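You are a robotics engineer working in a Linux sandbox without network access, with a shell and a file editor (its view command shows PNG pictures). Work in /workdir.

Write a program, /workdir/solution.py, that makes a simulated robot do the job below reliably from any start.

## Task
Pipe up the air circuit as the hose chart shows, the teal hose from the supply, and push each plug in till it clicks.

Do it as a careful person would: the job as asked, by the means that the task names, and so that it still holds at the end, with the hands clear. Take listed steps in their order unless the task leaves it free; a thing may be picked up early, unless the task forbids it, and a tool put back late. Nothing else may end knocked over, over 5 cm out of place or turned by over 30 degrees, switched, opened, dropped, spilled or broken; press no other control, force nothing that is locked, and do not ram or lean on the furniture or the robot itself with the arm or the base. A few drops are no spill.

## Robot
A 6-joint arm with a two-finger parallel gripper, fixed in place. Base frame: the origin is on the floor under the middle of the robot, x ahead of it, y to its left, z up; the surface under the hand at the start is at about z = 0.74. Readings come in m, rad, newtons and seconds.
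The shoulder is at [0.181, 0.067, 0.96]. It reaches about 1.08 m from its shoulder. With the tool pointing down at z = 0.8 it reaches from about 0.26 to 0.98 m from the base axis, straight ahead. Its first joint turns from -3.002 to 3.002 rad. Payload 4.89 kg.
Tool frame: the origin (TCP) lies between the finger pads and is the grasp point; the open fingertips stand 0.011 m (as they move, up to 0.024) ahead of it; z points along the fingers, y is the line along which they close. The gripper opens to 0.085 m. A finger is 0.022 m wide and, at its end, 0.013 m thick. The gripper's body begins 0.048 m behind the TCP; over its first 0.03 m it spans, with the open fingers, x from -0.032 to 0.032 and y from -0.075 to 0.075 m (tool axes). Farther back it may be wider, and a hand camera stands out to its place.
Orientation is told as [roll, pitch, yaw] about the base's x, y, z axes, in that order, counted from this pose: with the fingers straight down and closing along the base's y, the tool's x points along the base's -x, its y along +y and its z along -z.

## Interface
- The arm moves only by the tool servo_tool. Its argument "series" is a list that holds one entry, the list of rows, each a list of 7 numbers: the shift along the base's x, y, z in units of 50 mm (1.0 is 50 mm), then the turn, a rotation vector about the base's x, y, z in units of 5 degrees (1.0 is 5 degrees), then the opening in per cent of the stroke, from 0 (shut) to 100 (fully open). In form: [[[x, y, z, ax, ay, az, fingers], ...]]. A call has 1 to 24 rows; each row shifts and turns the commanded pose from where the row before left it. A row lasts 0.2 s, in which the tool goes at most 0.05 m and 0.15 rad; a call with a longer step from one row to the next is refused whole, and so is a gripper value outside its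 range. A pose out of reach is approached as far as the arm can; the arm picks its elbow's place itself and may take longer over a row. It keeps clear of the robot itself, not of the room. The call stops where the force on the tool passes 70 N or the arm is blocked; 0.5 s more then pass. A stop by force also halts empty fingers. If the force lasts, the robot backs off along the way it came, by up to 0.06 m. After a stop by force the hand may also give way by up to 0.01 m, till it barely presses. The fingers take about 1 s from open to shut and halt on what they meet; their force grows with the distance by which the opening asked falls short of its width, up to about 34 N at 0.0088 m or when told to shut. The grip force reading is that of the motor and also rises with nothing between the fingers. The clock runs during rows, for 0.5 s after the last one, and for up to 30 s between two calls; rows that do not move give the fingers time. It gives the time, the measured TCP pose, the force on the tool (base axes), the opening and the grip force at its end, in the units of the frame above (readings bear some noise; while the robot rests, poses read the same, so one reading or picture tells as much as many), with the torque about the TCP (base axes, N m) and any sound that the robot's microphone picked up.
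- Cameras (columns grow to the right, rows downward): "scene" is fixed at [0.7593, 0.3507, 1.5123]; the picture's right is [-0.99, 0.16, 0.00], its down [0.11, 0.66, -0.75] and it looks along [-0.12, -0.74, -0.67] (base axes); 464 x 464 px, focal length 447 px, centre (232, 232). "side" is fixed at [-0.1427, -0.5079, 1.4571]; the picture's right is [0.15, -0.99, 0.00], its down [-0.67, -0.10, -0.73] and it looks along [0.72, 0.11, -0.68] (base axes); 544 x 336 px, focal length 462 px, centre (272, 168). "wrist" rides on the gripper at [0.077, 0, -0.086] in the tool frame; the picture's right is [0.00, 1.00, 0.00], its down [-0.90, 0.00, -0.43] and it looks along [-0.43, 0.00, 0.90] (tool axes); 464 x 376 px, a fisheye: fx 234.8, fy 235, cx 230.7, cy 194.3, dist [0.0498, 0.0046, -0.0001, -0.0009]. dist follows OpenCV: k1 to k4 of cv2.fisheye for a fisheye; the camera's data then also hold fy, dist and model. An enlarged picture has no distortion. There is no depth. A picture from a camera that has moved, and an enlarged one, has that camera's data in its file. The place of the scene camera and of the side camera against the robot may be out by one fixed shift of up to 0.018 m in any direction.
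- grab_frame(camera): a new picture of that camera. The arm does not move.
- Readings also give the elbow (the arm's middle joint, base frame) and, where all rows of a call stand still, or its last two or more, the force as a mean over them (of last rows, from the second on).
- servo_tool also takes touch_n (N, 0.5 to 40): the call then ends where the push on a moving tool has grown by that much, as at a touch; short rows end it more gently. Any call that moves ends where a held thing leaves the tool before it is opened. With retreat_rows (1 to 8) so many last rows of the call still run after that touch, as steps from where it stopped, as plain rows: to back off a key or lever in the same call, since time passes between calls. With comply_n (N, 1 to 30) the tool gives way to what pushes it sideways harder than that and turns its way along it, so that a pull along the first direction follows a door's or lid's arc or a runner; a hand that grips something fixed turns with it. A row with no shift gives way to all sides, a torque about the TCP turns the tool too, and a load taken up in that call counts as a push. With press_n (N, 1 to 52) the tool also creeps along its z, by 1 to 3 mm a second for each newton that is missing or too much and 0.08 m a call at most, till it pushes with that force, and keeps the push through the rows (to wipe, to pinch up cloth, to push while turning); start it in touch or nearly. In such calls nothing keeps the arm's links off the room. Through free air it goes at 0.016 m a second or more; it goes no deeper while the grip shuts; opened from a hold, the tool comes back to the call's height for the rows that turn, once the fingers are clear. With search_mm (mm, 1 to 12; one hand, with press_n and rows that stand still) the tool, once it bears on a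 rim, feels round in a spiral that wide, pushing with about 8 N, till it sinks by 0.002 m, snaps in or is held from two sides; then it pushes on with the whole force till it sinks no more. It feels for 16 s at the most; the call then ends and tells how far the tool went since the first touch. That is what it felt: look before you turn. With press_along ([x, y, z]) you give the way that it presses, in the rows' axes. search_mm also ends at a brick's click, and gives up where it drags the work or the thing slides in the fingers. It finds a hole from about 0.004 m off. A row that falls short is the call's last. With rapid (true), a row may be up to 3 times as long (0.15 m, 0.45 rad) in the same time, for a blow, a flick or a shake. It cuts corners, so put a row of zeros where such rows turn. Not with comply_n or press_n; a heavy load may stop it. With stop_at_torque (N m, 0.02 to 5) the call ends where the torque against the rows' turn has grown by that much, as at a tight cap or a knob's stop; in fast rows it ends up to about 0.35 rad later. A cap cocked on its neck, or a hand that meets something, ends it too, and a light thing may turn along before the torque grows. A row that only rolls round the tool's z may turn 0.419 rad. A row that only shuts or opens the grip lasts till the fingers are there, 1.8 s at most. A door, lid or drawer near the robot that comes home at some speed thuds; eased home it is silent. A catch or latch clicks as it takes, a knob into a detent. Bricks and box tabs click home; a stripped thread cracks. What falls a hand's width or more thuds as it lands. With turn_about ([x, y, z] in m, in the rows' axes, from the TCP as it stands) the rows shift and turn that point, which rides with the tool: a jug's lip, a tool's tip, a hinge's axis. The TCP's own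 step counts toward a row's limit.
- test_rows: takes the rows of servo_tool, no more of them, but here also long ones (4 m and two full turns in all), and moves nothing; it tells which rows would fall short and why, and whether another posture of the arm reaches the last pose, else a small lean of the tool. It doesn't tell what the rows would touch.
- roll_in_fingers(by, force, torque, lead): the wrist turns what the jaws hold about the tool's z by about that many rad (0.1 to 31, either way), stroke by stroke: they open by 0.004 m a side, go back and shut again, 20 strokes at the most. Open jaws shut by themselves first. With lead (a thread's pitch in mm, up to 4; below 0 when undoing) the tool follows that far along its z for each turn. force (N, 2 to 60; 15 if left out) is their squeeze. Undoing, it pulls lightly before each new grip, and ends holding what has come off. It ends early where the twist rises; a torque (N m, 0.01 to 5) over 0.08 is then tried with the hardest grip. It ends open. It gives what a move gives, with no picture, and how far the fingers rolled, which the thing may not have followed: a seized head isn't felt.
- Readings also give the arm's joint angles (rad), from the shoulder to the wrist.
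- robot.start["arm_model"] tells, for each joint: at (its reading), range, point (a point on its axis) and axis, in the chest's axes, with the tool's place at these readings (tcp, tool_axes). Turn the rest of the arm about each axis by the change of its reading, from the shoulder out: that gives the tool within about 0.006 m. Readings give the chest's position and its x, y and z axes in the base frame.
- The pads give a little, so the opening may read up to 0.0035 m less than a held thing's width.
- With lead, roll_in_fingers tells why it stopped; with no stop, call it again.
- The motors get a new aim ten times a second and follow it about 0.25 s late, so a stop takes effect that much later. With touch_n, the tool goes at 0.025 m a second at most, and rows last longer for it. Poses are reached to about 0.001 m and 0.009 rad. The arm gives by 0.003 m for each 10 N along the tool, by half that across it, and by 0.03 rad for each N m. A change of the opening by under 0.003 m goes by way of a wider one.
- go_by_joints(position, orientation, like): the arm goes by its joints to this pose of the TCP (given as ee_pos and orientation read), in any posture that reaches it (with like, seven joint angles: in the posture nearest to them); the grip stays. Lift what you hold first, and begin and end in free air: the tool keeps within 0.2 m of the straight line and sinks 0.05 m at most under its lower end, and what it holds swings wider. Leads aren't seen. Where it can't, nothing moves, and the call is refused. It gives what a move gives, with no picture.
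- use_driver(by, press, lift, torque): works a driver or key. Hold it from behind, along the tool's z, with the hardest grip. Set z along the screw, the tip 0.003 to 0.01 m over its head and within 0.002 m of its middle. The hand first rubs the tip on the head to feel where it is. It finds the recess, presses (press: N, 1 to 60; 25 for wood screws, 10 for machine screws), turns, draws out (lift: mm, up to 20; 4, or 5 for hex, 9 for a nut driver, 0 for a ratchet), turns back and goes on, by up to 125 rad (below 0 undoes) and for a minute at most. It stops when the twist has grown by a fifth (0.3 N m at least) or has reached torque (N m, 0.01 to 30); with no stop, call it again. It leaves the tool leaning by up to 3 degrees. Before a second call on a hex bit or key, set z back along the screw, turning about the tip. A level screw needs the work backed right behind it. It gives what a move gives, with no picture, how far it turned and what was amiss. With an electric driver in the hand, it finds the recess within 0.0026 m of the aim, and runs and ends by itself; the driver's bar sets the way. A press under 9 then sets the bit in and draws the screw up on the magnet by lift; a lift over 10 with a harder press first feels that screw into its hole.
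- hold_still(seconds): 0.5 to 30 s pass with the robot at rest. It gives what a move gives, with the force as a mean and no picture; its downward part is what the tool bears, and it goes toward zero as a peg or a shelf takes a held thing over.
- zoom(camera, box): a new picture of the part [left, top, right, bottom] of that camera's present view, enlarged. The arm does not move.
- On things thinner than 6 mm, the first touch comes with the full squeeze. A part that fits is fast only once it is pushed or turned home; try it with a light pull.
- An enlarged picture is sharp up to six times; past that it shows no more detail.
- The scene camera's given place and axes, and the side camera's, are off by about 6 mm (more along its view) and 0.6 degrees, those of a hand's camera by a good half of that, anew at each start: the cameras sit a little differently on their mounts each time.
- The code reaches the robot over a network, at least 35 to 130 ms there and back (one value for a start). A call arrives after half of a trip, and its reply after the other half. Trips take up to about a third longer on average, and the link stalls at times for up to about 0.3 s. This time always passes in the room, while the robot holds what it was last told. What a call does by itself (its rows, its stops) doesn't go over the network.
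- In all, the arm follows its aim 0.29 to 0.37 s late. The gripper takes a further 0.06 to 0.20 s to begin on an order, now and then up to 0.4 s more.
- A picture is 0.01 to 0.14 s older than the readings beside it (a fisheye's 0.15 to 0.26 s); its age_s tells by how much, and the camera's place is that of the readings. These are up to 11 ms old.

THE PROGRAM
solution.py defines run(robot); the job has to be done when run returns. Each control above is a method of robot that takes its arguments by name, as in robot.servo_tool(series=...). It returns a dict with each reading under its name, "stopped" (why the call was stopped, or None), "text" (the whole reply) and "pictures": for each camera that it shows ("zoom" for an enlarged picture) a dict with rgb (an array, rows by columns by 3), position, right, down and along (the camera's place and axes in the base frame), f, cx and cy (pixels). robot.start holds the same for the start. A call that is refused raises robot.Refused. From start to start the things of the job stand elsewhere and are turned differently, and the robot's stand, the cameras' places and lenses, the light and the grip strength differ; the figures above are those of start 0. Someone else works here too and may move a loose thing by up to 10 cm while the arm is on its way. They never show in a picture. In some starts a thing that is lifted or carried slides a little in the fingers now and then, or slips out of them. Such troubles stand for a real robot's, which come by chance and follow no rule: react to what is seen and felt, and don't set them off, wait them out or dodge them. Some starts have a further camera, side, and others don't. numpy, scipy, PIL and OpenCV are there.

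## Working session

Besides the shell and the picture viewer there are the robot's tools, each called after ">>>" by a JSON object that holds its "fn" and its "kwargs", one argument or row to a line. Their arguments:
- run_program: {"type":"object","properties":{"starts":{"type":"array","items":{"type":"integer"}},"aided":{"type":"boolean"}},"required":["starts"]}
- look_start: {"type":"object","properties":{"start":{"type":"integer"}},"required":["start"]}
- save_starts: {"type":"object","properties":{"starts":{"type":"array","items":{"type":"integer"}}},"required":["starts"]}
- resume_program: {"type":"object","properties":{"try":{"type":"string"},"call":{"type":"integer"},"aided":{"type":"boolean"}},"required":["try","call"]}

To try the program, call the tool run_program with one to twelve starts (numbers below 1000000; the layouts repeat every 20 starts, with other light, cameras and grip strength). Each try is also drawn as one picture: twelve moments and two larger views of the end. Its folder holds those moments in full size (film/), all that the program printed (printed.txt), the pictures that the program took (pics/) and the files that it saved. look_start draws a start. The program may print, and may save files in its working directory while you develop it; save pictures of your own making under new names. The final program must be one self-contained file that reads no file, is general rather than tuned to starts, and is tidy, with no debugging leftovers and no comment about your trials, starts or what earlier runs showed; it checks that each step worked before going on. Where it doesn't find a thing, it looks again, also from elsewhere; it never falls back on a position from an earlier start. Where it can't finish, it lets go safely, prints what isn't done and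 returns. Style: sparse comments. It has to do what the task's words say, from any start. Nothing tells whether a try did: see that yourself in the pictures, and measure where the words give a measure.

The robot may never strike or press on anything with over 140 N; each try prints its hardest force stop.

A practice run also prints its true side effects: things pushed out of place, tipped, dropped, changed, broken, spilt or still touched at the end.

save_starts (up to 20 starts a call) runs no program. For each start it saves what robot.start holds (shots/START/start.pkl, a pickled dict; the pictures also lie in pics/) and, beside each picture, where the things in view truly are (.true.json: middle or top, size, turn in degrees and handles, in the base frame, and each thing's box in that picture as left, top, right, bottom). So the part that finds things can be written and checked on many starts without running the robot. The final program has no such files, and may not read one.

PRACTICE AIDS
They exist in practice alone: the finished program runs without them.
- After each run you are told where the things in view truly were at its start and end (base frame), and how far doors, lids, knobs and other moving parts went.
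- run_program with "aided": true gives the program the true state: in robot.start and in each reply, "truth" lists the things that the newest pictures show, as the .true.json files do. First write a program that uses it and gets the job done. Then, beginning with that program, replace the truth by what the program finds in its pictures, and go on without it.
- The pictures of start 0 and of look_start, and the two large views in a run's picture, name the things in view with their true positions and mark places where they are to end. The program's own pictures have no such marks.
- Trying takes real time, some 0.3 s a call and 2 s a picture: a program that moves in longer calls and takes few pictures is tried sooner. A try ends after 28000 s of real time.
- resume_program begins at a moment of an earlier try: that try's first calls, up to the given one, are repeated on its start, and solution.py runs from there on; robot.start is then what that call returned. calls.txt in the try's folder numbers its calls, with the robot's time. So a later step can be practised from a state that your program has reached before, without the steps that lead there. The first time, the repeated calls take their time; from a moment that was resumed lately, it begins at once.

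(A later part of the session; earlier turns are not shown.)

```bash
cd /workdir; cat dev/p8_work.py
```

```text
# ---------------------------------------------------------------- the job

class Fitter(Scout):
    """Takes the hoses and plugs them in."""

    def __init__(self, robot):
        super().__init__(robot)
        self.taken_at = self.landed = self.lost_at = None
        self.swing, self.tried, self.failures, self.moves = [], [], collections.Counter(), 0

    def take(self, plug, wrist, held):
        """Closes the fingers on a plug after a last look at it from close by."""
        arm = self.arm
        p, R = holding_pose(plug, wrist, held)
        self.face(p, R, OPEN)
        view = self.picture(plug.centre, 0.04)
        better = self.resting(refine_plug([*plug.views, view], plug))
        fit = match_plug([view], better.centre[None], better.way[None], plug.colour, 1.5)[0, 0]
        say("take", plug, better, fit)
        if fit < 0.6 or norm(better.centre - plug.centre) > 0.008:
            raise Trouble("the plug is no longer where it was")
        p, R = holding_pose(better, wrist, held)
        self.reach_in(p, R, self.plan.way_in(p, R, better))
        self.close_on(better)
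        self.taken_at = arm.p, arm.R
        return better

    def pinch(self, piece, wrist, held):
        """Closes the fingers on a piece of hose."""
        arm = self.arm
        p, R = holding_pose(piece, wrist, held)
        self.face(p, R, PINCH)
        view, shifts = self.picture(piece.centre, 0.04), np.outer(np.linspace(-0.014, 0.014, 57), R[:, 1])
        stretch = piece.centre + np.outer(np.linspace(-0.008, 0.008, 9), piece.way) + shifts[:, None]
        cover = ndimage.uniform_filter1d(sample(view.maps, view.project(stretch), HOSE_CHANNELS[self.plan.link[2]][0]).mean(1), 13)
        best = np.argmax(cover - 15 * norm(shifts))
        say("pinch", cover[best], shifts[best] @ R[:, 1])
        if cover[best] < 0.4:
            raise Trouble("the hose is not where it was seen")
        self.reach_in(p + shifts[best], R, -R[:, 2])
        self.held = held
        arm.set_opening(0)
        if not 0.002 < arm.width < 0.013:
            raise Trouble("the fingers missed the hose")

    def face(self, p, R, opening):
        if abs(self.arm.opening - opening) > 0.001:
            self.arm.set_opening(opening)
        self.travel(p - 0.045 * R[:, 2], R, rest=3)

    def reach_in(self, p, R, way):
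        arm = self.arm
        say("way in", way @ R)
        if way @ R[:, 2] > -0.99:
            self.travel(p + 0.035 * way, R, room=0.008, rest=0, step=0.015)
        arm.move(p + 0.012 * way, R, step=0.012, rest=0)
        arm.trim(p + 0.012 * way, R, 0.0012, 1)
        if not arm.move(p, R, step=0.004, rest=0, touch_n=5) and norm(arm.p - p) > 0.002 and norm(arm.force) < 2:
            arm.move(p, R, step=0.002, rest=0, touch_n=5)
        if norm(arm.p - p) > 0.004:
            raise Trouble("the fingers met something on their way in")

    def close_on(self, plug):
        arm = self.arm
        centre, way = (plug.centre - arm.p) @ arm.R, plug.way @ arm.R
        self.held = Plug(centre * [1, 0, 1], unit(way * [1, 0, 1]), plug.colour)
        arm.set_opening(0)
        self.check_grip()

    def check_grip(self):
        if not 0.013 < self.arm.width < 0.0175:
            raise Trouble("the fingers do not hold a plug")

    def look_in_hand(self):
        """Measures the plug between the pads. True if it has slid."""
        self.check_grip()
        seen = refine_held(self.picture(self.held_plug().centre, 0.04), self.held)
        say("in hand", self.held, seen, 1000 * shoulder_room(seen))
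        if seen.score < 1.0:
            raise Trouble("the plug sits askew in the fingers")
        slid, self.held = norm(seen.tip - self.held.tip) > 0.0045, seen
        return slid

    def back_off(self):
        """Opens the fingers and draws them away by the freest of a few short ways."""
        arm = self.arm
        if arm.opening < OPEN:
            arm.set_opening(OPEN)
        self.held = None
        leans = (0 * UP, 0.5 * UP, *(0.4 * heading(a) for a in AZIMUTHS[::9]))
        ways = np.array([length * unit(lean - arm.R[:, 2]) for length in (0.05, 0.035, 0.02) for lean in leans])
        gaps = [self.space.gaps(arm.p + np.outer([0.3, 0.6, 1], way), np.array([arm.R] * 3), arm.opening, ("target",), least_margin=0).min() for way in ways]
        arm.move(arm.p + ways[np.argmax(np.minimum(gaps, 0.003) + 0.3 * norm(ways).round(3))], arm.R, step=0.015, rest=0)

    def lay_down(self, p, R):
        self.travel(p + 0.04 * UP, R, balls([self.held.centre, self.held.tip], PLUG_RADIUS), step=0.025, swing=0.09)
        self.arm.move(p, R, step=0.005, rest=0, touch_n=3)

    def put_back(self):
        """Takes the hose back to where it came from. If only the hose is pinched, its plug hangs lower."""
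        arm = self.arm
        spare = (0.008 if arm.width > 0.013 else 0.04) * UP
        if not self.swing:
            return self.lay_down(self.taken_at[0] + spare, self.taken_at[1])
        back = [(p + spare, R) for p, R in self.swing[int(np.argmin([norm(flat(p - arm.p)) for p, _ in self.swing]))::-1]]
        self.go(arm.kin.between(arm.p, arm.R, *back[0], step=0.01) + back[1:], touch_n=5)
        if arm.width > 0.013:
            arm.move(self.taken_at[0] + 2 * spare, self.taken_at[1], step=0.005, rest=0, touch_n=3)

    def let_go(self):
        """After a mishap: puts back what is still in the hand and notes where to look for it."""
        if self.held:
            if self.arm.width > 0.002 and self.taken_at:
                with contextlib.suppress(Trouble):
                    self.put_back()
            else:
                self.landed = None
            self.lost_at = self.arm.p
        self.taken_at, self.swing = None, []
        if self.held or self.arm.stopped:
            self.back_off()

    def push_home(self, name, az, other=None):
        arm = self.arm
        seat = self.plan.seat(name, self.held.colour)
        still, inside = [(np.zeros(3), np.zeros(3))], False
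        for shift in (0, 0, 0.003, -0.003, 0):
            arm.heard("snap", "click")
            if inside:
                arm.send(still * 8, press_n=24, press_along=[0, 0, -1])
            else:
                az = self.line_up(name, az, other, shift)
                arm.send(still * 3, press_n=22, press_along=[0, 0, -1], search_mm=4)
            say("pushed", 1000 * (self.held_plug().tip - seat.tip) @ frame(UP, heading(az)), arm.force, arm.sounds)
            if arm.heard("snap", "click"):
                self.seated[name], self.taken_at, self.swing = seat, None, []
                return self.back_off()
            arm.move(arm.p + 0.002 * UP, step=0.002, rest=2)
            self.look_in_hand()
            miss = self.held_plug().tip - seat.tip
            inside = not inside and norm(flat(miss)) < 0.004 and miss[2] < 0.0105
            if not inside:
                arm.move(arm.p + (0.026 - miss[2]) * UP, step=0.005, rest=0)
            elif shoulder_room(self.held) < 0.0005:
                self.grip_higher(Plug(seat.centre + miss[2] * UP, -UP, seat.colour), az)
        raise Trouble("the plug did not click into %s" % name)

    def line_up(self, name, az, other, shift):
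        """Brings the held plug over the socket and lets its tip down into the mouth. Gives the wrist's azimuth."""
        arm, seat = self.arm, self.plan.seat(name)
        for _ in range(4):
            self.check_grip()
            gaps = self.plan.insertions(name, self.held, other)
            choice = np.minimum(gaps, 0.003) - 0.005 * np.abs(wrapped(AZIMUTHS - az))
            if choice.max() < -0.002 or gaps[choice.argmax()] < -0.001:
                raise Trouble("the socket cannot be reached with this grip")
            az = AZIMUTHS[choice.argmax()]
            p, R = holding_pose(seat, heading(az), self.held)
            self.go(arm.kin.between(arm.aim_p, arm.aim_R, p + 0.024 * UP, R, step=0.012), 3)
            if not self.look_in_hand():
                break
        p, R = holding_pose(seat, heading(az), self.held)
        arm.trim(p + shift * heading(az) + 0.017 * UP, R)
        arm.move(p + shift * heading(az) + 0.006 * UP, R, step=0.002, rest=0, touch_n=6)
        say("entry", 1000 * (arm.p - p) @ frame(UP, heading(az)), arm.force)
        self.check_grip()
        return az

    def grip_higher(self, plug, az):
        """Lets a plug stand in the socket's mouth and takes it anew, so that the pads clear the collar."""
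        slant = np.clip(np.arctan2(self.held.way[0], self.held.way[2]), SLANTS[0], SLANTS[-1])
        self.arm.set_opening(OPEN)
        self.arm.move(*holding_pose(plug, heading(az), in_hand(slant, 0.009)), step=0.003, touch_n=5)
        self.close_on(plug)

    def rated_grips(self, plug):
        """The ways to take a loose plug for plugging in. Poor ones count only once laying the hose anew has not helped."""
        self.note_loose(plug, (0, 0.003, 0.004)[min(int(self.moves), 2)])
        others = [p.hose for p in self.loose if p is not plug and p is not plug.mate]
        tangle = 0.01 * any(norm(plug.hose[:, None] - hose).min() < 0.01 for hose in others)
        hang, options = hang_of(plug), []
        awkward = 0.3 * max(0.035 - hang.centre[0], 0) + 0.01 * crowding(plug)
        tangle += 0.01 * sum(norm(plug.centre - place) < 0.015 for place in self.tried) + 0.08 * max(1.22 - plug.score, 0)
        for rating, wrist, held in self.plan.grips(plug, SLANTS[2:4] if crowding(plug) else SLANTS):
            rating += self.plan.first_place(held, plug.bend(wrist), hang)[0] - awkward
            if rating > (-0.5 if self.moves >= 1 else 0.007):
                options.append((rating - tangle + self.whim(0.002), plug, wrist, held))
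        say("rated", plug, 1000 * hang.centre[::2], oddness(hang), max([o[0] for o in options], default=-1.0))
        return options

    def loose_plugs(self, colour):
        """The loose plugs of a colour. Looks where one was lost, and all round if none is known."""
        def known():
            return [p for p in self.loose if p.colour == colour]
        if self.lost_at is not None:
            place, before = self.lost_at, len(known())
            self.scan(place)
            self.lost_at = None
            if len(known()) < before + 2 and self.board.off_plate(place) < 0.12:
                self.search_round(place)
        searches = [(self.scan, zone) for zone in ZONES[:3]] + [(self.search_round, (u, -0.03)) for u in (-0.12, 0.12)]
        for search, zone in searches + [(self.scan, zone) for zone in ZONES[3:]]:
            if known():
                break
            with contextlib.suppress(Trouble):
                search(self.board.place([*zone, 0]))
        if not known():
            raise Trouble("no loose %s hose was found" % colour)
        return known()

    def first_end(self, link):
        arm, plan = self.arm, self.plan
        plugs = self.loose_plugs(link[2])
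        options = [option for plug in plugs for option in self.rated_grips(plug)]
        if not options or self.setbacks % 4 == 3:
            return self.move_hose(min(plugs, key=lambda p: norm(flat(p.centre)) + self.whim(0.05)))
        plug = max(options, key=lambda o: o[0])[1]
        self.tried.append(plug.centre)
        with self.watching(plug):
            plug = self.locate(plug)
            options = self.rated_grips(plug)
            if not options:
                return self.move_hose(plug)
            rating, _, wrist, held = max(options, key=lambda o: o[0])
            bend, hang = plug.bend(wrist), hang_of(plug)
            say("chose", rating, plug, held, np.degrees(bend))
            self.take(plug, wrist, held)
        self.forget(plug)
        self.go(arm.kin.between(arm.p, arm.R, arm.p + 0.04 * UP, arm.R, step=0.012), 0)
        self.travel(*plan.turning_place(plug, self.held, hanging_load(self.held, bend, hang)), rest=4, swing=0.09)
        self.look_in_hand()
        bend, hang = self.hanging_mate(bend, hang)
        _, name, az = plan.first_place(self.held, bend, hang)
        if name is None:
            raise Trouble("the socket cannot be reached with this grip")
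        say("first", name, np.degrees(wrapped(azimuth(self.board.front) - az)), np.degrees(bend))
        p, R = holding_pose(plan.seat(name), heading(az), self.held)
        # A mate that hangs close is kept on its side of the socket by coming in low from there.
        aside = np.clip(3 * (0.042 - hang.centre[0]), 0, 0.04) * heading(az + bend)
        if self.space.gaps((p + aside + 0.024 * UP)[None], R[None], SHUT)[0] < 0.002:
            aside = 0 * aside
        self.travel(p + aside + 0.075 * UP, R, hanging_load(self.held, bend, hang), rest=3, step=0.028, swing=0.1)
        if aside.any():
            self.go(arm.kin.between(arm.aim_p, R, p + aside + 0.024 * UP, R, step=0.012), 0)
        self.push_home(name, az)
        self.moves, self.tried, self.landed = 0, [], plan.landing(name, az + bend, hang)
        self.note_link(link)
        self.space.things["own hose"] = np.vstack([plug_balls(self.landed), balls(self.landed.hose, 0.008)])

    @contextlib.contextmanager
    def watching(self, plug):
        """If taking a loose plug fails, its hose has to be looked for again."""
        try:
            yield
        except Trouble:
            self.lost_at = plug.hose.mean(0)
            self.loose = [p for p in self.loose if norm(p.hose.mean(0) - self.lost_at) > 0.03 or p.colour != plug.colour]
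            raise

    def holds_on(self, plug):
        """The ways to pick a loose hose up at or near this plug, best first."""
        self.note_loose(plug)
        holds = [(r + 0.008, plug, wrist, held) for along in (FULL, FORWARD) for r, wrist, held in self.plan.grips(plug, CARRY_SLANTS[2 * (along > 0):], along=along)]
        self.note_loose()
        holds += [(r - 0.01 * crowding(plug), *hold) for r, *hold in self.plan.pinches(plug.hose[:32], clearly_seen(plug.views, plug.hose, plug.colour))]
        return sorted(((r + self.whim(0.002), *hold) for r, *hold in holds), key=lambda hold: -hold[0])

    def move_hose(self, plug):
        """Lays a hose that cannot be taken for plugging in at a better place, with its plugs apart."""
        arm, middle = self.arm, plug.hose.mean(0)
        self.moves += 0.5
        with self.watching(plug):
            self.search_round(middle, 0.14)
            ends = [p for p in self.loose if p.colour == plug.colour and norm(p.hose.mean(0) - middle) < 0.05]
            options = [(holds, end) for end in ends for holds in [self.holds_on(end)] if holds]
            if not options:
                raise Trouble("the hose is out of reach")
            holds, plug = max(options, key=lambda o: o[0][0][0])
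            everything = self.loose
            self.forget(plug)
            (rating, part, wrist, held), (p, R), aside = self.plan.spot_for(plug, holds[:8], self.table)
            self.loose = everything
            self.note_loose(plug if part is plug else None)
            say("stage", rating, plug, part, held, 1000 * self.board.local(p))
            (self.take if part is plug else self.pinch)(part, wrist, held)
        self.forget(plug)
        self.taken_at, high = (arm.p, arm.R), self.board.table + 0.17
        self.go(arm.kin.between(arm.p, arm.R, at_height(arm.p, max(high, arm.p[2] + 0.05)), arm.R, step=0.012), 0, touch_n=8)
        self.travel(at_height(p + aside, high), R, balls(np.outer([-0.06, -0.1], UP) @ arm.R, 0.03), step=0.025, swing=0.09)
        self.lost_at = p
        self.go(arm.kin.between(arm.aim_p, R, p + aside + 0.012 * UP, R, step=0.015) + arm.kin.between(p + aside + 0.012 * UP, R, p + 0.012 * UP, R, step=0.01), 0)
        arm.move(p, R, step=0.005, rest=0, touch_n=3)
        self.taken_at, self.moves = None, self.moves + 0.5
        self.back_off()

    def lead_out(self, anchor, plug, line, views):
        """Pinches the hose of a plug that cannot be taken, and stands that plug in the open. The line runs from the anchor."""
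        arm, plan, things = self.arm, self.plan, self.space.things
        tip = plug.tip if plug else at_height(line[-1], plan.floor_under(line[-1]))
        things["target"], things["own hose"] = balls([], 0), hose_balls(plug) if plug else balls(line, HOSE_RADIUS)
        places, ratings = plan.open_places(anchor, tip)
        options = []
        for rating, piece, wrist, held in plan.pinches(line[:20:-1], clearly_seen(views, line, anchor.colour)[::-1]):
            p, R = holding_pose(piece, wrist, held)
            slack = HOSE_STEP * norm(line - piece.centre).argmin() - 1.3 * norm(piece.centre + places - tip - anchor.tail)
            shifts = places - tip - 0.004 * UP
            fine = (slack > 0.02) & (self.space.gaps(p + shifts, np.array([R] * len(places)), OPEN, ("own hose",)) > 0.004)
            options += [(rating + 0.5 * r + self.whim(0.001), piece, wrist, held, shift) for r, shift in zip(ratings[fine], shifts[fine])]
        if not options:
            raise Trouble("the free end of the hose cannot be reached")
        rating, piece, wrist, held, shift = max(options, key=lambda o: o[0])
        say("lead", rating, piece, held, wrist @ self.board.axes, 1000 * self.board.local(tip + shift))
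        self.pinch(piece, wrist, held)
        things["own hose"] = balls([], 0)
        p, R, lift = arm.p, arm.R, max(self.board.origin[2] + 0.005 - tip[2], 0.01) * UP
        load = balls([(tip - p) @ R, (tip + TIP * UP - p) @ R], PLUG_RADIUS)
        self.travel(p + lift, R, room=0.006, rest=0, touch_n=7)
        self.travel(p + lift + flat(shift), R, load, 0.01, rest=0, touch_n=7)
        arm.move(p + shift, R, step=0.005, rest=0, touch_n=3)
        self.back_off()

    def onward_grips(self, plug, name, other, give=0.0):
        """The rated ways to take the free plug of a hose so that it can be led to its socket."""
        plan, things, options = self.plan, self.space.things, []
        things["target"] = np.vstack([plug_balls(plug), balls(plug.hose[:3], HOSE_RADIUS)])
        things["own hose"] = balls(plug.hose[3:], HOSE_RADIUS - give)
        for rating, wrist, held in sorted(plan.grips(plug) + plan.grips(plug, along=HIGH), key=lambda grip: -grip[0]):
            if len(options) < 40:
                options += [(rating + 0.7 * onward + self.whim(0.002), wrist, held) for onward, _, _ in plan.swings(plug, wrist, held, name, other)]
        say("onward", give, len(options))
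        return options

    def second_end(self, link, name, other):
        arm, plan, things = self.arm, self.plan, self.space.things
        anchor, guess, self.landed, self.lost_at = self.seated[other], self.landed, None, None
        if guess is None:
            things["own hose"] = balls(anchor.tail + np.outer(np.arange(0, 0.1, 0.02), UP), 0.04)
        plug, line, views = self.free_end(anchor, guess)
        options = plug and self.setbacks % 4 < 3 and (self.onward_grips(plug, name, other) or self.onward_grips(plug, name, other, STRAND_GIVE))
        if not options:
            return self.lead_out(anchor, plug, line, views)
        rating, wrist, held = max(options, key=lambda o: o[0])
        say("regrip", rating, len(options), np.degrees(wrapped(azimuth(self.board.front) - azimuth(wrist))), held)
        self.landed = plug
        plug = self.take(plug, wrist, held)
        things["target"] = things["own hose"] = balls([], 0)
        ways = plan.swings(plug, wrist, self.held, name, other) or plan.swings(plug, wrist, held, name, other)
        if not ways:
            raise Trouble("no way to the second socket")
        rating, az, poses = max(ways, key=lambda w: w[0])
        say("second", name, rating, np.degrees(wrapped(azimuth(self.board.front) - az)), len(poses))
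        self.go(arm.kin.between(arm.p, arm.R, arm.p + 0.015 * UP, arm.R, step=0.008), 0)
        self.travel(*poses[0], balls([self.held.centre, self.held.tip], PLUG_RADIUS), 0.006, 0, step=0.015, swing=0.09)
        self.swing = poses
        self.go(poses[1:], 0)
        self.push_home(name, az, other)
        self.landed = None
        self.note_link(link)

    def open_links(self):
        return [link for link in self.links if not set(link[:2]) <= set(self.seated)]

    def set_aside(self, link):
        """An unfinished hose becomes one of the things in the way."""
        things, self.landed = self.space.things, None
        if link in self.open_links() and "own hose" in things:
            things["link " + link[0]] = np.vstack([things.get("link " + link[0], balls([], 0)), things.pop("own hose"), things["target"]])

    def step(self):
        """Does the next thing. True once all plugs are home and have been checked."""
        if not self.links:
            self.survey()
        if self.arm.heard("pop") or not self.open_links():
            self.inspect()
            if not self.open_links():
                return True
        link = min(self.open_links(), key=lambda k: (self.failures[k] // 5, not set(k[:2]) & set(self.seated)))
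        if link != self.plan.link:
            self.set_aside(self.plan.link)
        self.plan.begin(link)
        if link[0] in self.seated:
            self.second_end(link, link[1], link[0])
        elif link[1] in self.seated:
            self.second_end(link, link[0], link[1])
        else:
            self.first_end(link)
        return False

    def pipe_up(self):
        for _ in range(60):
            before = len(self.seated)
            try:
                if self.step():
                    return True
            except (Trouble, self.arm.robot.Refused) as trouble:
                print("Setback:", trouble)
                self.failures[self.plan and self.plan.link] += 1
                self.let_go()
            self.setbacks = 0 if len(self.seated) > before else self.setbacks + 1
            if self.setbacks > MOST_SETBACKS:
                break
        return False

    def withdraw(self):
        if self.space:
            with contextlib.suppress(Trouble):
                self.travel(at_height(self.arm.p + 0.05 * self.board.front, max(self.arm.p[2], self.board.origin[2] + 0.25)), self.arm.R)


MOST_SETBACKS = 10


def run(robot):
    fitter = Fitter(robot)
    done = fitter.pipe_up()
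    fitter.withdraw()
    if done:
        print("All hoses are plugged in as the chart shows.")
    elif not fitter.links:
        print("Not done: the board or its chart could not be made out.")
    for a, b, colour in fitter.open_links():
        print("Not done: the %s hose from %s to %s." % (colour, a, b))
```

```bash
cd /workdir; cat dev/p6_plan.py
```

```text
# ---------------------------------------------------------------- planning

OPEN, SHUT, PINCH = 0.024, 0.015, 0.016
SLANTS = np.radians([32, 40, 48, 58, 68])
CARRY_SLANTS = np.radians([48, 68, 80, 91, 105, 120, 135])
FULL, HIGH, FORWARD = 0.0, -0.009, 0.009
AZIMUTHS = np.radians(np.arange(0, 360, 10))
ENOUGH = 0.012
SPREAD, STRAND_GIVE = 0.07, 0.008


def upright(centre):
    return Plug(centre, -UP)


def hanging(shape):
    """The mate of a plug held upright at the origin. The hose has these angles from the vertical when it bears no weight."""
    count = round(HOSE_LENGTH / HOSE_STEP)
    rest = np.interp(np.minimum(np.arange(count + 4) / (count - 1), 1), np.linspace(0, 1, len(shape)), shape)
    weight, angles = np.r_[np.full(count, 0.0095), 0, 0, 0, 0.475], rest.copy()
    for _ in range(200):
        x = HOSE_STEP * np.r_[0, np.cumsum(np.sin(angles))]
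        moment = np.cumsum((weight * x[1:])[::-1])[::-1] - np.cumsum(weight[::-1])[::-1] * x[:-1]
        angles += 0.1 * (rest + np.cumsum(moment * (np.arange(count + 4) < count)) - angles)
    ahead = np.column_stack([np.sin(angles), 0 * angles, np.cos(angles)])
    line = TAIL * UP + HOSE_STEP * np.cumsum(ahead[:count], 0)
    return Plug(line[-1] + TAIL * ahead[-1], ahead[-1], hose=line[::-1])


PLAIN_HANG = hanging(np.pi * ramp(np.linspace(0, 1, 50), 0.335, 0.665))


def oddness(hang):
    return min(norm(hang.hose - PLAIN_HANG.hose).max() / 0.06, 1)


def hang_of(plug):
    """How a loose hose would hang from this plug, going by the shape that it lies in."""
    if len(plug.hose) * HOSE_STEP < 0.9 * HOSE_LENGTH:
        return PLAIN_HANG
    ahead = np.diff(plug.hose, axis=0)
    hang = hanging(ndimage.gaussian_filter1d(np.unwrap(np.arctan2(ahead @ plug.side(), -ahead @ plug.way)), 1))
    return hang if oddness(hang) > 0.3 else PLAIN_HANG


def leaves_pad(point, way):
    return min((PAD_END - point[2]) / way[2], (PAD_HALF - point[0]) / way[0])


def in_hand(slant, depth, along=FULL):
    """A plug in the tool frame, its axis that deep behind the pads' outer corner and the pads that much nearer its tip.
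    In the grips for plugging in, its shoulder stands clear of the pads."""
    way, wrist = np.array([np.sin(slant), 0, np.cos(slant)]), np.array([np.cos(slant), 0, -np.sin(slant)])
    corner = np.sign(way[2])
    through = np.array([-PAD_HALF * corner, 0, PAD_END]) + depth * wrist
    if slant > SLANTS[-1] + 0.01:
        return Plug(through + (corner * np.clip(depth * abs(np.tan(slant)) / 2, 0, PAD_HALF) - along) * way, way)
    return Plug(through + (leaves_pad(through, way) - 0.0055 - along) * way, way)


def shoulder_room(held):
    """How far the plug's shoulder stands out of the pads where they would meet a socket's collar."""
    across = np.cross([0, 1, 0], held.way)
    return BODY - max(leaves_pad(held.centre + a * across, held.way) for a in (-0.005, 0, 0.005))


def holding_pose(plug, wrist, held):
    """Tool pose that has the held plug at this plug's place, with the wrist on that side of it."""
    R = frame(plug.way, wrist) @ frame(held.way, np.cross([0, 1, 0], held.way)).T
    return plug.centre - R @ held.centre, R


def hanging_load(held, bend, hang):
    """A hose that hangs from its held plug, as balls in the tool frame."""
    plug, mate = upright(np.zeros(3)), hang.turned(bend)
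    p, R = holding_pose(plug, heading(0), held)
    return balls((np.vstack([mate.hose[::4], mate.centre, mate.tip, plug.tip]) - p) @ R, 0.008)


def hose_balls(plug, give=0.0, hose_give=0.0):
    """A plug and its hose, less the distances by which the fingers may push them aside."""
    return np.vstack([plug_balls(plug) - [0, 0, 0, give], balls(plug.hose, HOSE_RADIUS - max(2 * give, hose_give))])


def crowding(plug):
    """How much a coil of its own hose crowds a lying plug, from 0 to 1 where it lies across the body."""
    return ramp(norm(flat(plug.hose[8:] - plug.centre)).min(initial=1), 0.022, 0.007)


class Planner:
    """Rates grips and approaches by their clearance in metres, less small costs."""

    def __init__(self, space):
        self.space, self.board = space, space.board
        self.carry_height = self.board.origin[2] + TIP + 0.014
        self.begin(None)

    def begin(self, link):
        self.link, self.known = link, {}

    def seat(self, name, colour=None):
        return Plug(self.board.sockets[name] + (BODY + 0.0005) * UP, -UP, colour)

    def floor_under(self, point):
        return self.board.table if self.board.off_plate(point) > 0 else self.board.origin[2] + PLATE[4]

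    def access(self, poses, without=(), opening=OPEN):
        """Clearance of the open hand at the poses and on its straight way there."""
        p, R = stacked(poses)
        gaps = self.space.gaps(np.vstack([p - back * R[:, :, 2] for back in (0, 0.02, 0.05)]), np.vstack([R] * 3), opening, without)
        return gaps.reshape(3, -1).min(0)

    def grips(self, plug, slants=SLANTS, depths=(0.0055, 0.007, 0.010), count=24, along=FULL, opening=OPEN):
        """The ways to take a plug, best first, as (rating, wrist side, plug in the hand)."""
        height = plug.centre[2] - self.board.table
        if height < PLUG_RADIUS + 0.001:
            count, depths = 1, (min(height - 0.0004, 0.007),)
        axes = frame(plug.way, UP + 1e-4 * self.board.front)
        wrists = [axes @ heading(a) for a in np.arange(count) * 2 * np.pi / count]
        options = [(w, in_hand(s, d, along), d - 0.012 * abs(s - 0.7) + min(along, 0)) for w in wrists if w[2] > -0.6 for s in slants for d in depths]
        gaps = self.access([holding_pose(plug, w, held) for w, held, _ in options], ("target",), opening)
        rated = [(min(g, ENOUGH) + 0.5 * (firmness - 0.01), w, held) for g, (w, held, firmness) in zip(gaps, options) if g > 0.001]
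        return sorted(rated, key=lambda grip: -grip[0])

    def way_in(self, p, R, plug):
        """Where to bring the open fingers in from. A lying plug is best met from ahead, so that no finger lands on its hose."""
        wrist = frame(plug.way, -R[:, 2])[:, 0]
        ways = np.array([-R[:, 2], wrist, unit(wrist + plug.way)])
        costs = [0.005, 0.004, 0] if abs(plug.way[2]) < 0.4 and plug.way @ R[:, 2] > 0 else [0, 0.002, 0.004]
        gaps = [self.space.gaps(p + np.outer([0.008, 0.013, 0.02, 0.035], way), np.array([R] * 4), OPEN, ("target",)).min() for way in ways]
        return ways[np.argmax(np.minimum(gaps, ENOUGH) - costs)]

    def pinches(self, line, usable):
        """The ways to pinch a hose, better near the start of its line, as (rating, piece of hose, wrist side, piece in the hand)."""
        options = []
        for k in [k for k in range(3, len(line) - 2, 2) if usable[k]]:
            point, way, slants = line[k - 1:k + 2].mean(0), unit(line[k - 2] - line[k + 2]), CARRY_SLANTS[1:6]
            if point[2] < self.board.table + PLUG_RADIUS + 0.001:
                point, way, slants = at_height(point, self.board.table + HOSE_RADIUS), unit(flat(way)), CARRY_SLANTS[2:4]
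            for piece in (Plug(point, way), Plug(point, -way)):
                options += [(rating + 0.006 * abs(held.way[0]) - 0.0004 * k, piece, wrist, held)
                            for rating, wrist, held in self.grips(piece, slants, (0.008,), 8, opening=PINCH)]
        return options

    def insertions(self, name, held, other=None):
        """Clearance at a socket for each azimuth of the wrist; the hose may already lead to another socket."""
        key = (name, other, *np.round(held.centre, 4), round(held.way[0], 2))
            seat = self.seat(name)
            with self.space.supposing(balls(arch(seat, self.seat(other))[8:], HOSE_RADIUS) if other else balls([], 0)):
                gaps = self.access([holding_pose(seat, heading(a), held) for a in AZIMUTHS], (name, "own hose", "target"))
            self.known[key] = np.minimum(gaps, ENOUGH)

    def landing(self, name, az, hang):
        """Where the free plug comes to stand when its mate is put into a socket."""
        plug = hang.turned(az, self.seat(name).centre)
        shift = max(0.034 - hang.centre[0], 0) * heading(az)
        return plug.drawn_to(plug.centre + shift + max(self.floor_under(plug.tip + shift) + 0.003 - plug.tip[2], 0) * UP)

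    def hose_gap(self, lines):
        """How far these lines keep from the finished hoses."""
        others = [name for name in self.space.things if not name.startswith("link")]
        return self.space.point_gaps(np.vstack(lines)[::2], others, floor=False).min() - HOSE_RADIUS

    def landing_ratings(self, first, second, hang):
        """For each azimuth round the first socket: how well a plug standing there can be fetched."""
        if (first, hang) in self.known:
            return self.known[first, hang]
        space, seat, ratings = self.space, self.seat(first), []
        for az in AZIMUTHS:
            plug = self.landing(first, az, hang)
            stem = np.array([plug.tail, plug.centre, plug.tip + 0.02 * UP, plug.centre + 0.02 * UP])
            rating = space.point_gaps(stem, ("target",), floor=False).min() - PLUG_RADIUS - 0.004
            stops = [upright(plug.centre + s * (self.seat(second).centre - plug.centre)) for s in (0.3, 0.6)]
            rating = min(rating, self.hose_gap([plug.hose] + [arch(seat, stop)[8:] for stop in stops]))
            if rating > 0:
                with space.supposing(np.vstack([plug_balls(seat), balls(plug.hose[8:], HOSE_RADIUS - STRAND_GIVE * oddness(hang))])):
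                    fetch = [grip[0] for along in (FULL, HIGH) for grip in self.grips(plug, SLANTS[:2], (0.01,), 12, along)]
                rating = min(rating, np.mean(sorted(fetch + [-0.01] * 3)[-3:]))
            ratings.append(rating)
        # An oddly bent hose lands less surely, which matters least at the open front of the board.
        unsure = 0.006 * oddness(hang) * (1.2 - (flat(seat.centre - self.board.middle) @ self.board.front > 0) * np.cos(AZIMUTHS - azimuth(self.board.front)))
        self.known[first, hang] = np.clip(ratings, -0.02, ENOUGH) - unsure
        return self.known[first, hang]

    def first_place(self, held, bend, hang):
        """Best (rating, socket, wrist azimuth) for a plug whose mate hangs at that angle from the wrist."""
        options = []
        for name, other in (self.link[:2], self.link[1::-1]):
            gaps, landings = self.insertions(name, held), self.landing_ratings(name, other, hang)
            spread = sum(np.interp(AZIMUTHS + bend + d, AZIMUTHS, landings, period=2 * np.pi) for d in (-0.2, 0, 0.2)) / 3
            rating = np.minimum(gaps, spread + 0.004) + 0.3 * (gaps + spread) + 0.002 * np.cos(AZIMUTHS - azimuth(self.board.front))
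            options += [(r, name, a) for r, a, g in zip(rating, AZIMUTHS, gaps) if g > 0.001]
        return max(options, default=(-1.0, None, None))

    def swings(self, plug, wrist, held, name, other):
        """Ways to lead a taken plug round its seated mate to the second socket: (rating, wrist azimuth, poses)."""
        anchor, goal = self.seat(other), self.seat(name)
        start, end = flat(plug.centre - anchor.centre), flat(goal.centre - anchor.centre)
        bend = (azimuth(-start) - azimuth(turn_between(plug.way, -UP) @ wrist)) % (2 * np.pi)
        bends = (azimuth(-end) - AZIMUTHS) % (2 * np.pi)
        gaps = self.insertions(name, held, other)
        ratings = gaps - 0.002 * (bends - bend) ** 2 + 0.002 * np.cos(AZIMUTHS - azimuth(self.board.front))
        ratings[(gaps < 0.001) | (np.cos(bends) > 0.5) | (np.cos(bend) > 0.6)] = -1
        load = balls([held.centre, held.tip], PLUG_RADIUS)
        short = wrapped(azimuth(end) - azimuth(start))
        ways = []
        for k, sweep in itertools.product(np.argsort(-ratings)[:5:2], (short, short - 2 * np.pi * np.sign(short))):
            if ratings[k] > -1 and abs(sweep) < 4.6:
                s = np.r_[0, eased(int(4 + max(abs(sweep - bends[k] + bend) / 0.1, abs(sweep) * 5, norm(end - start) / 0.014)))]
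                reach = norm(start) + s * (norm(end) - norm(start))
                reach = np.maximum(reach, np.minimum(0.065, reach + 0.1 * np.minimum(s, 1 - s)))
                round_by = azimuth(start) + s * sweep
                plugs = [upright(at_height(anchor.centre + r * heading(a), self.carry_height)) for r, a in zip(reach, round_by)]
                wrists = round_by + np.pi - bend - s * (bends[k] - bend)
                poses = [holding_pose(p, heading(a), held) for p, a in zip(plugs, wrists)]
                if self.space.is_smooth(*stacked(poses)):
                    gap = self.space.gaps(*stacked(poses), SHUT, ("own hose", "target"), load).min()
                    rub = self.hose_gap([arch(anchor, plug)[8:] for plug in plugs[::3]]) + 0.008
                    if gap > 0:
                        ways.append((ratings[k] + min(gap, 0.006) + 0.7 * min(rub, ENOUGH) - 0.001 * abs(sweep), AZIMUTHS[k], poses))
        return ways

    def turning_place(self, plug, held, load):
        """A pose near a plug on the table in which to hold it upright, its mate hanging free."""
        inward = unit(flat(self.board.place((0, 0.1, 0)) - plug.centre))
        natural = azimuth(plug.way + 0.3 * self.board.front)
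        options = [(4 * shift + 6 * rise + 0.3 * abs(wrapped(az - natural)),
                    holding_pose(upright(at_height(plug.centre + shift * inward, self.board.origin[2] + 0.1 + rise)), heading(az), held))
                   for shift in (0, 0.04, 0.08, 0.14) for rise in (0, 0.05, 0.12) for az in AZIMUTHS[::2]]
        p, R = stacked([pose for _, pose in options])
        cost = np.array([c for c, _ in options]) + 80 * np.maximum(0.025 - self.space.gaps(p, R, SHUT, load=load), 0)
        cost += 10 * np.maximum(0.15 - self.space.kin.solve(p, R)[2], 0)
        return options[cost.argmin()][1]

    def open_places(self, anchor, near):
        """Points on the plate or the table where the free plug of a hose would stand in the open, with their ratings."""
        places = [anchor.centre + reach * heading(az) for reach in (0.07, 0.1) for az in AZIMUTHS]
        places = np.array([at_height(place, self.floor_under(place)) for place in places])
        room = self.space.point_gaps(places + TIP * UP, ("own hose",), floor=False)
        rub = [self.hose_gap([arch(anchor, upright(place + TIP * UP))[8:]]) for place in places]
        return places, np.minimum(room, 0.045) + np.minimum(rub, 0.01) + 0.1 * ((places - anchor.centre) @ self.board.front - norm(places - near))

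    def spot_for(self, plug, holds, table):
        """The nearest free place to lay a hose from which it can be taken well: the hold to use, and the hand's pose there.
        A hold is (rating, the plug or a piece of its hose, wrist side, that thing in the hand)."""
        shape = flat(np.vstack([plug.hose[::3], plug.tip, plug.mate.tip if plug.mate else plug.hose[-1]]) - plug.centre)
        shape = np.vstack([shape + s * SPREAD * flat(plug.side()) for s in (0, 0.5, 1)])
        places = lattice(at_height(self.board.place((0, -0.05, 0)), self.board.table + PLUG_RADIUS), (0.6, 0.6, 0), 0.025)
        turns = np.radians(np.arange(-180, 180, 20))
        P = places[:, None, None] + np.array([shape @ turn(UP * a).T for a in turns])
        room = table.room_at(P).min(2)
        i, j = np.nonzero(room > 0.02)
        others = [name for name in self.space.things if name not in ("loose", "chart", "bulky")]
        free = self.space.point_gaps(P[i, j], others, floor=False).min(1, initial=1)
        costs = norm(flat(places[i] - plug.centre)) + 0.08 * np.abs(turns[j]) + 8 * np.maximum(0.045 - free, 0)
        costs += 2 * np.maximum(norm(flat(places[i])) - 0.75, 0) + 6 * np.maximum(0.055 - room[i, j], 0)
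        for k in np.argsort(costs)[:600]:
            place, R = places[i[k]], turn(UP * turns[j[k]])
            if free[k] > 0.015 and sum(grip[0] > 0.005 for grip in self.grips(Plug(place, R @ unit(flat(plug.way))))) >= 3:
                for hold in holds:
                    _, part, _, held = hold
                    p, grasp = holding_pose(Plug(place + R @ flat(part.centre - plug.centre), R @ unit(flat(part.way))), UP, held)
                    p[2] += max(self.board.table + 0.001 - (p + hand_corners(SHUT) @ grasp.T)[..., 2].min(), 0)
                    aside = SPREAD * R @ flat(plug.side())
                    if self.access([(p, grasp), (p + aside, grasp)]).min() > 0.002:
                        return hold, (p, grasp), aside
        raise Trouble("no free place for the hose")
```

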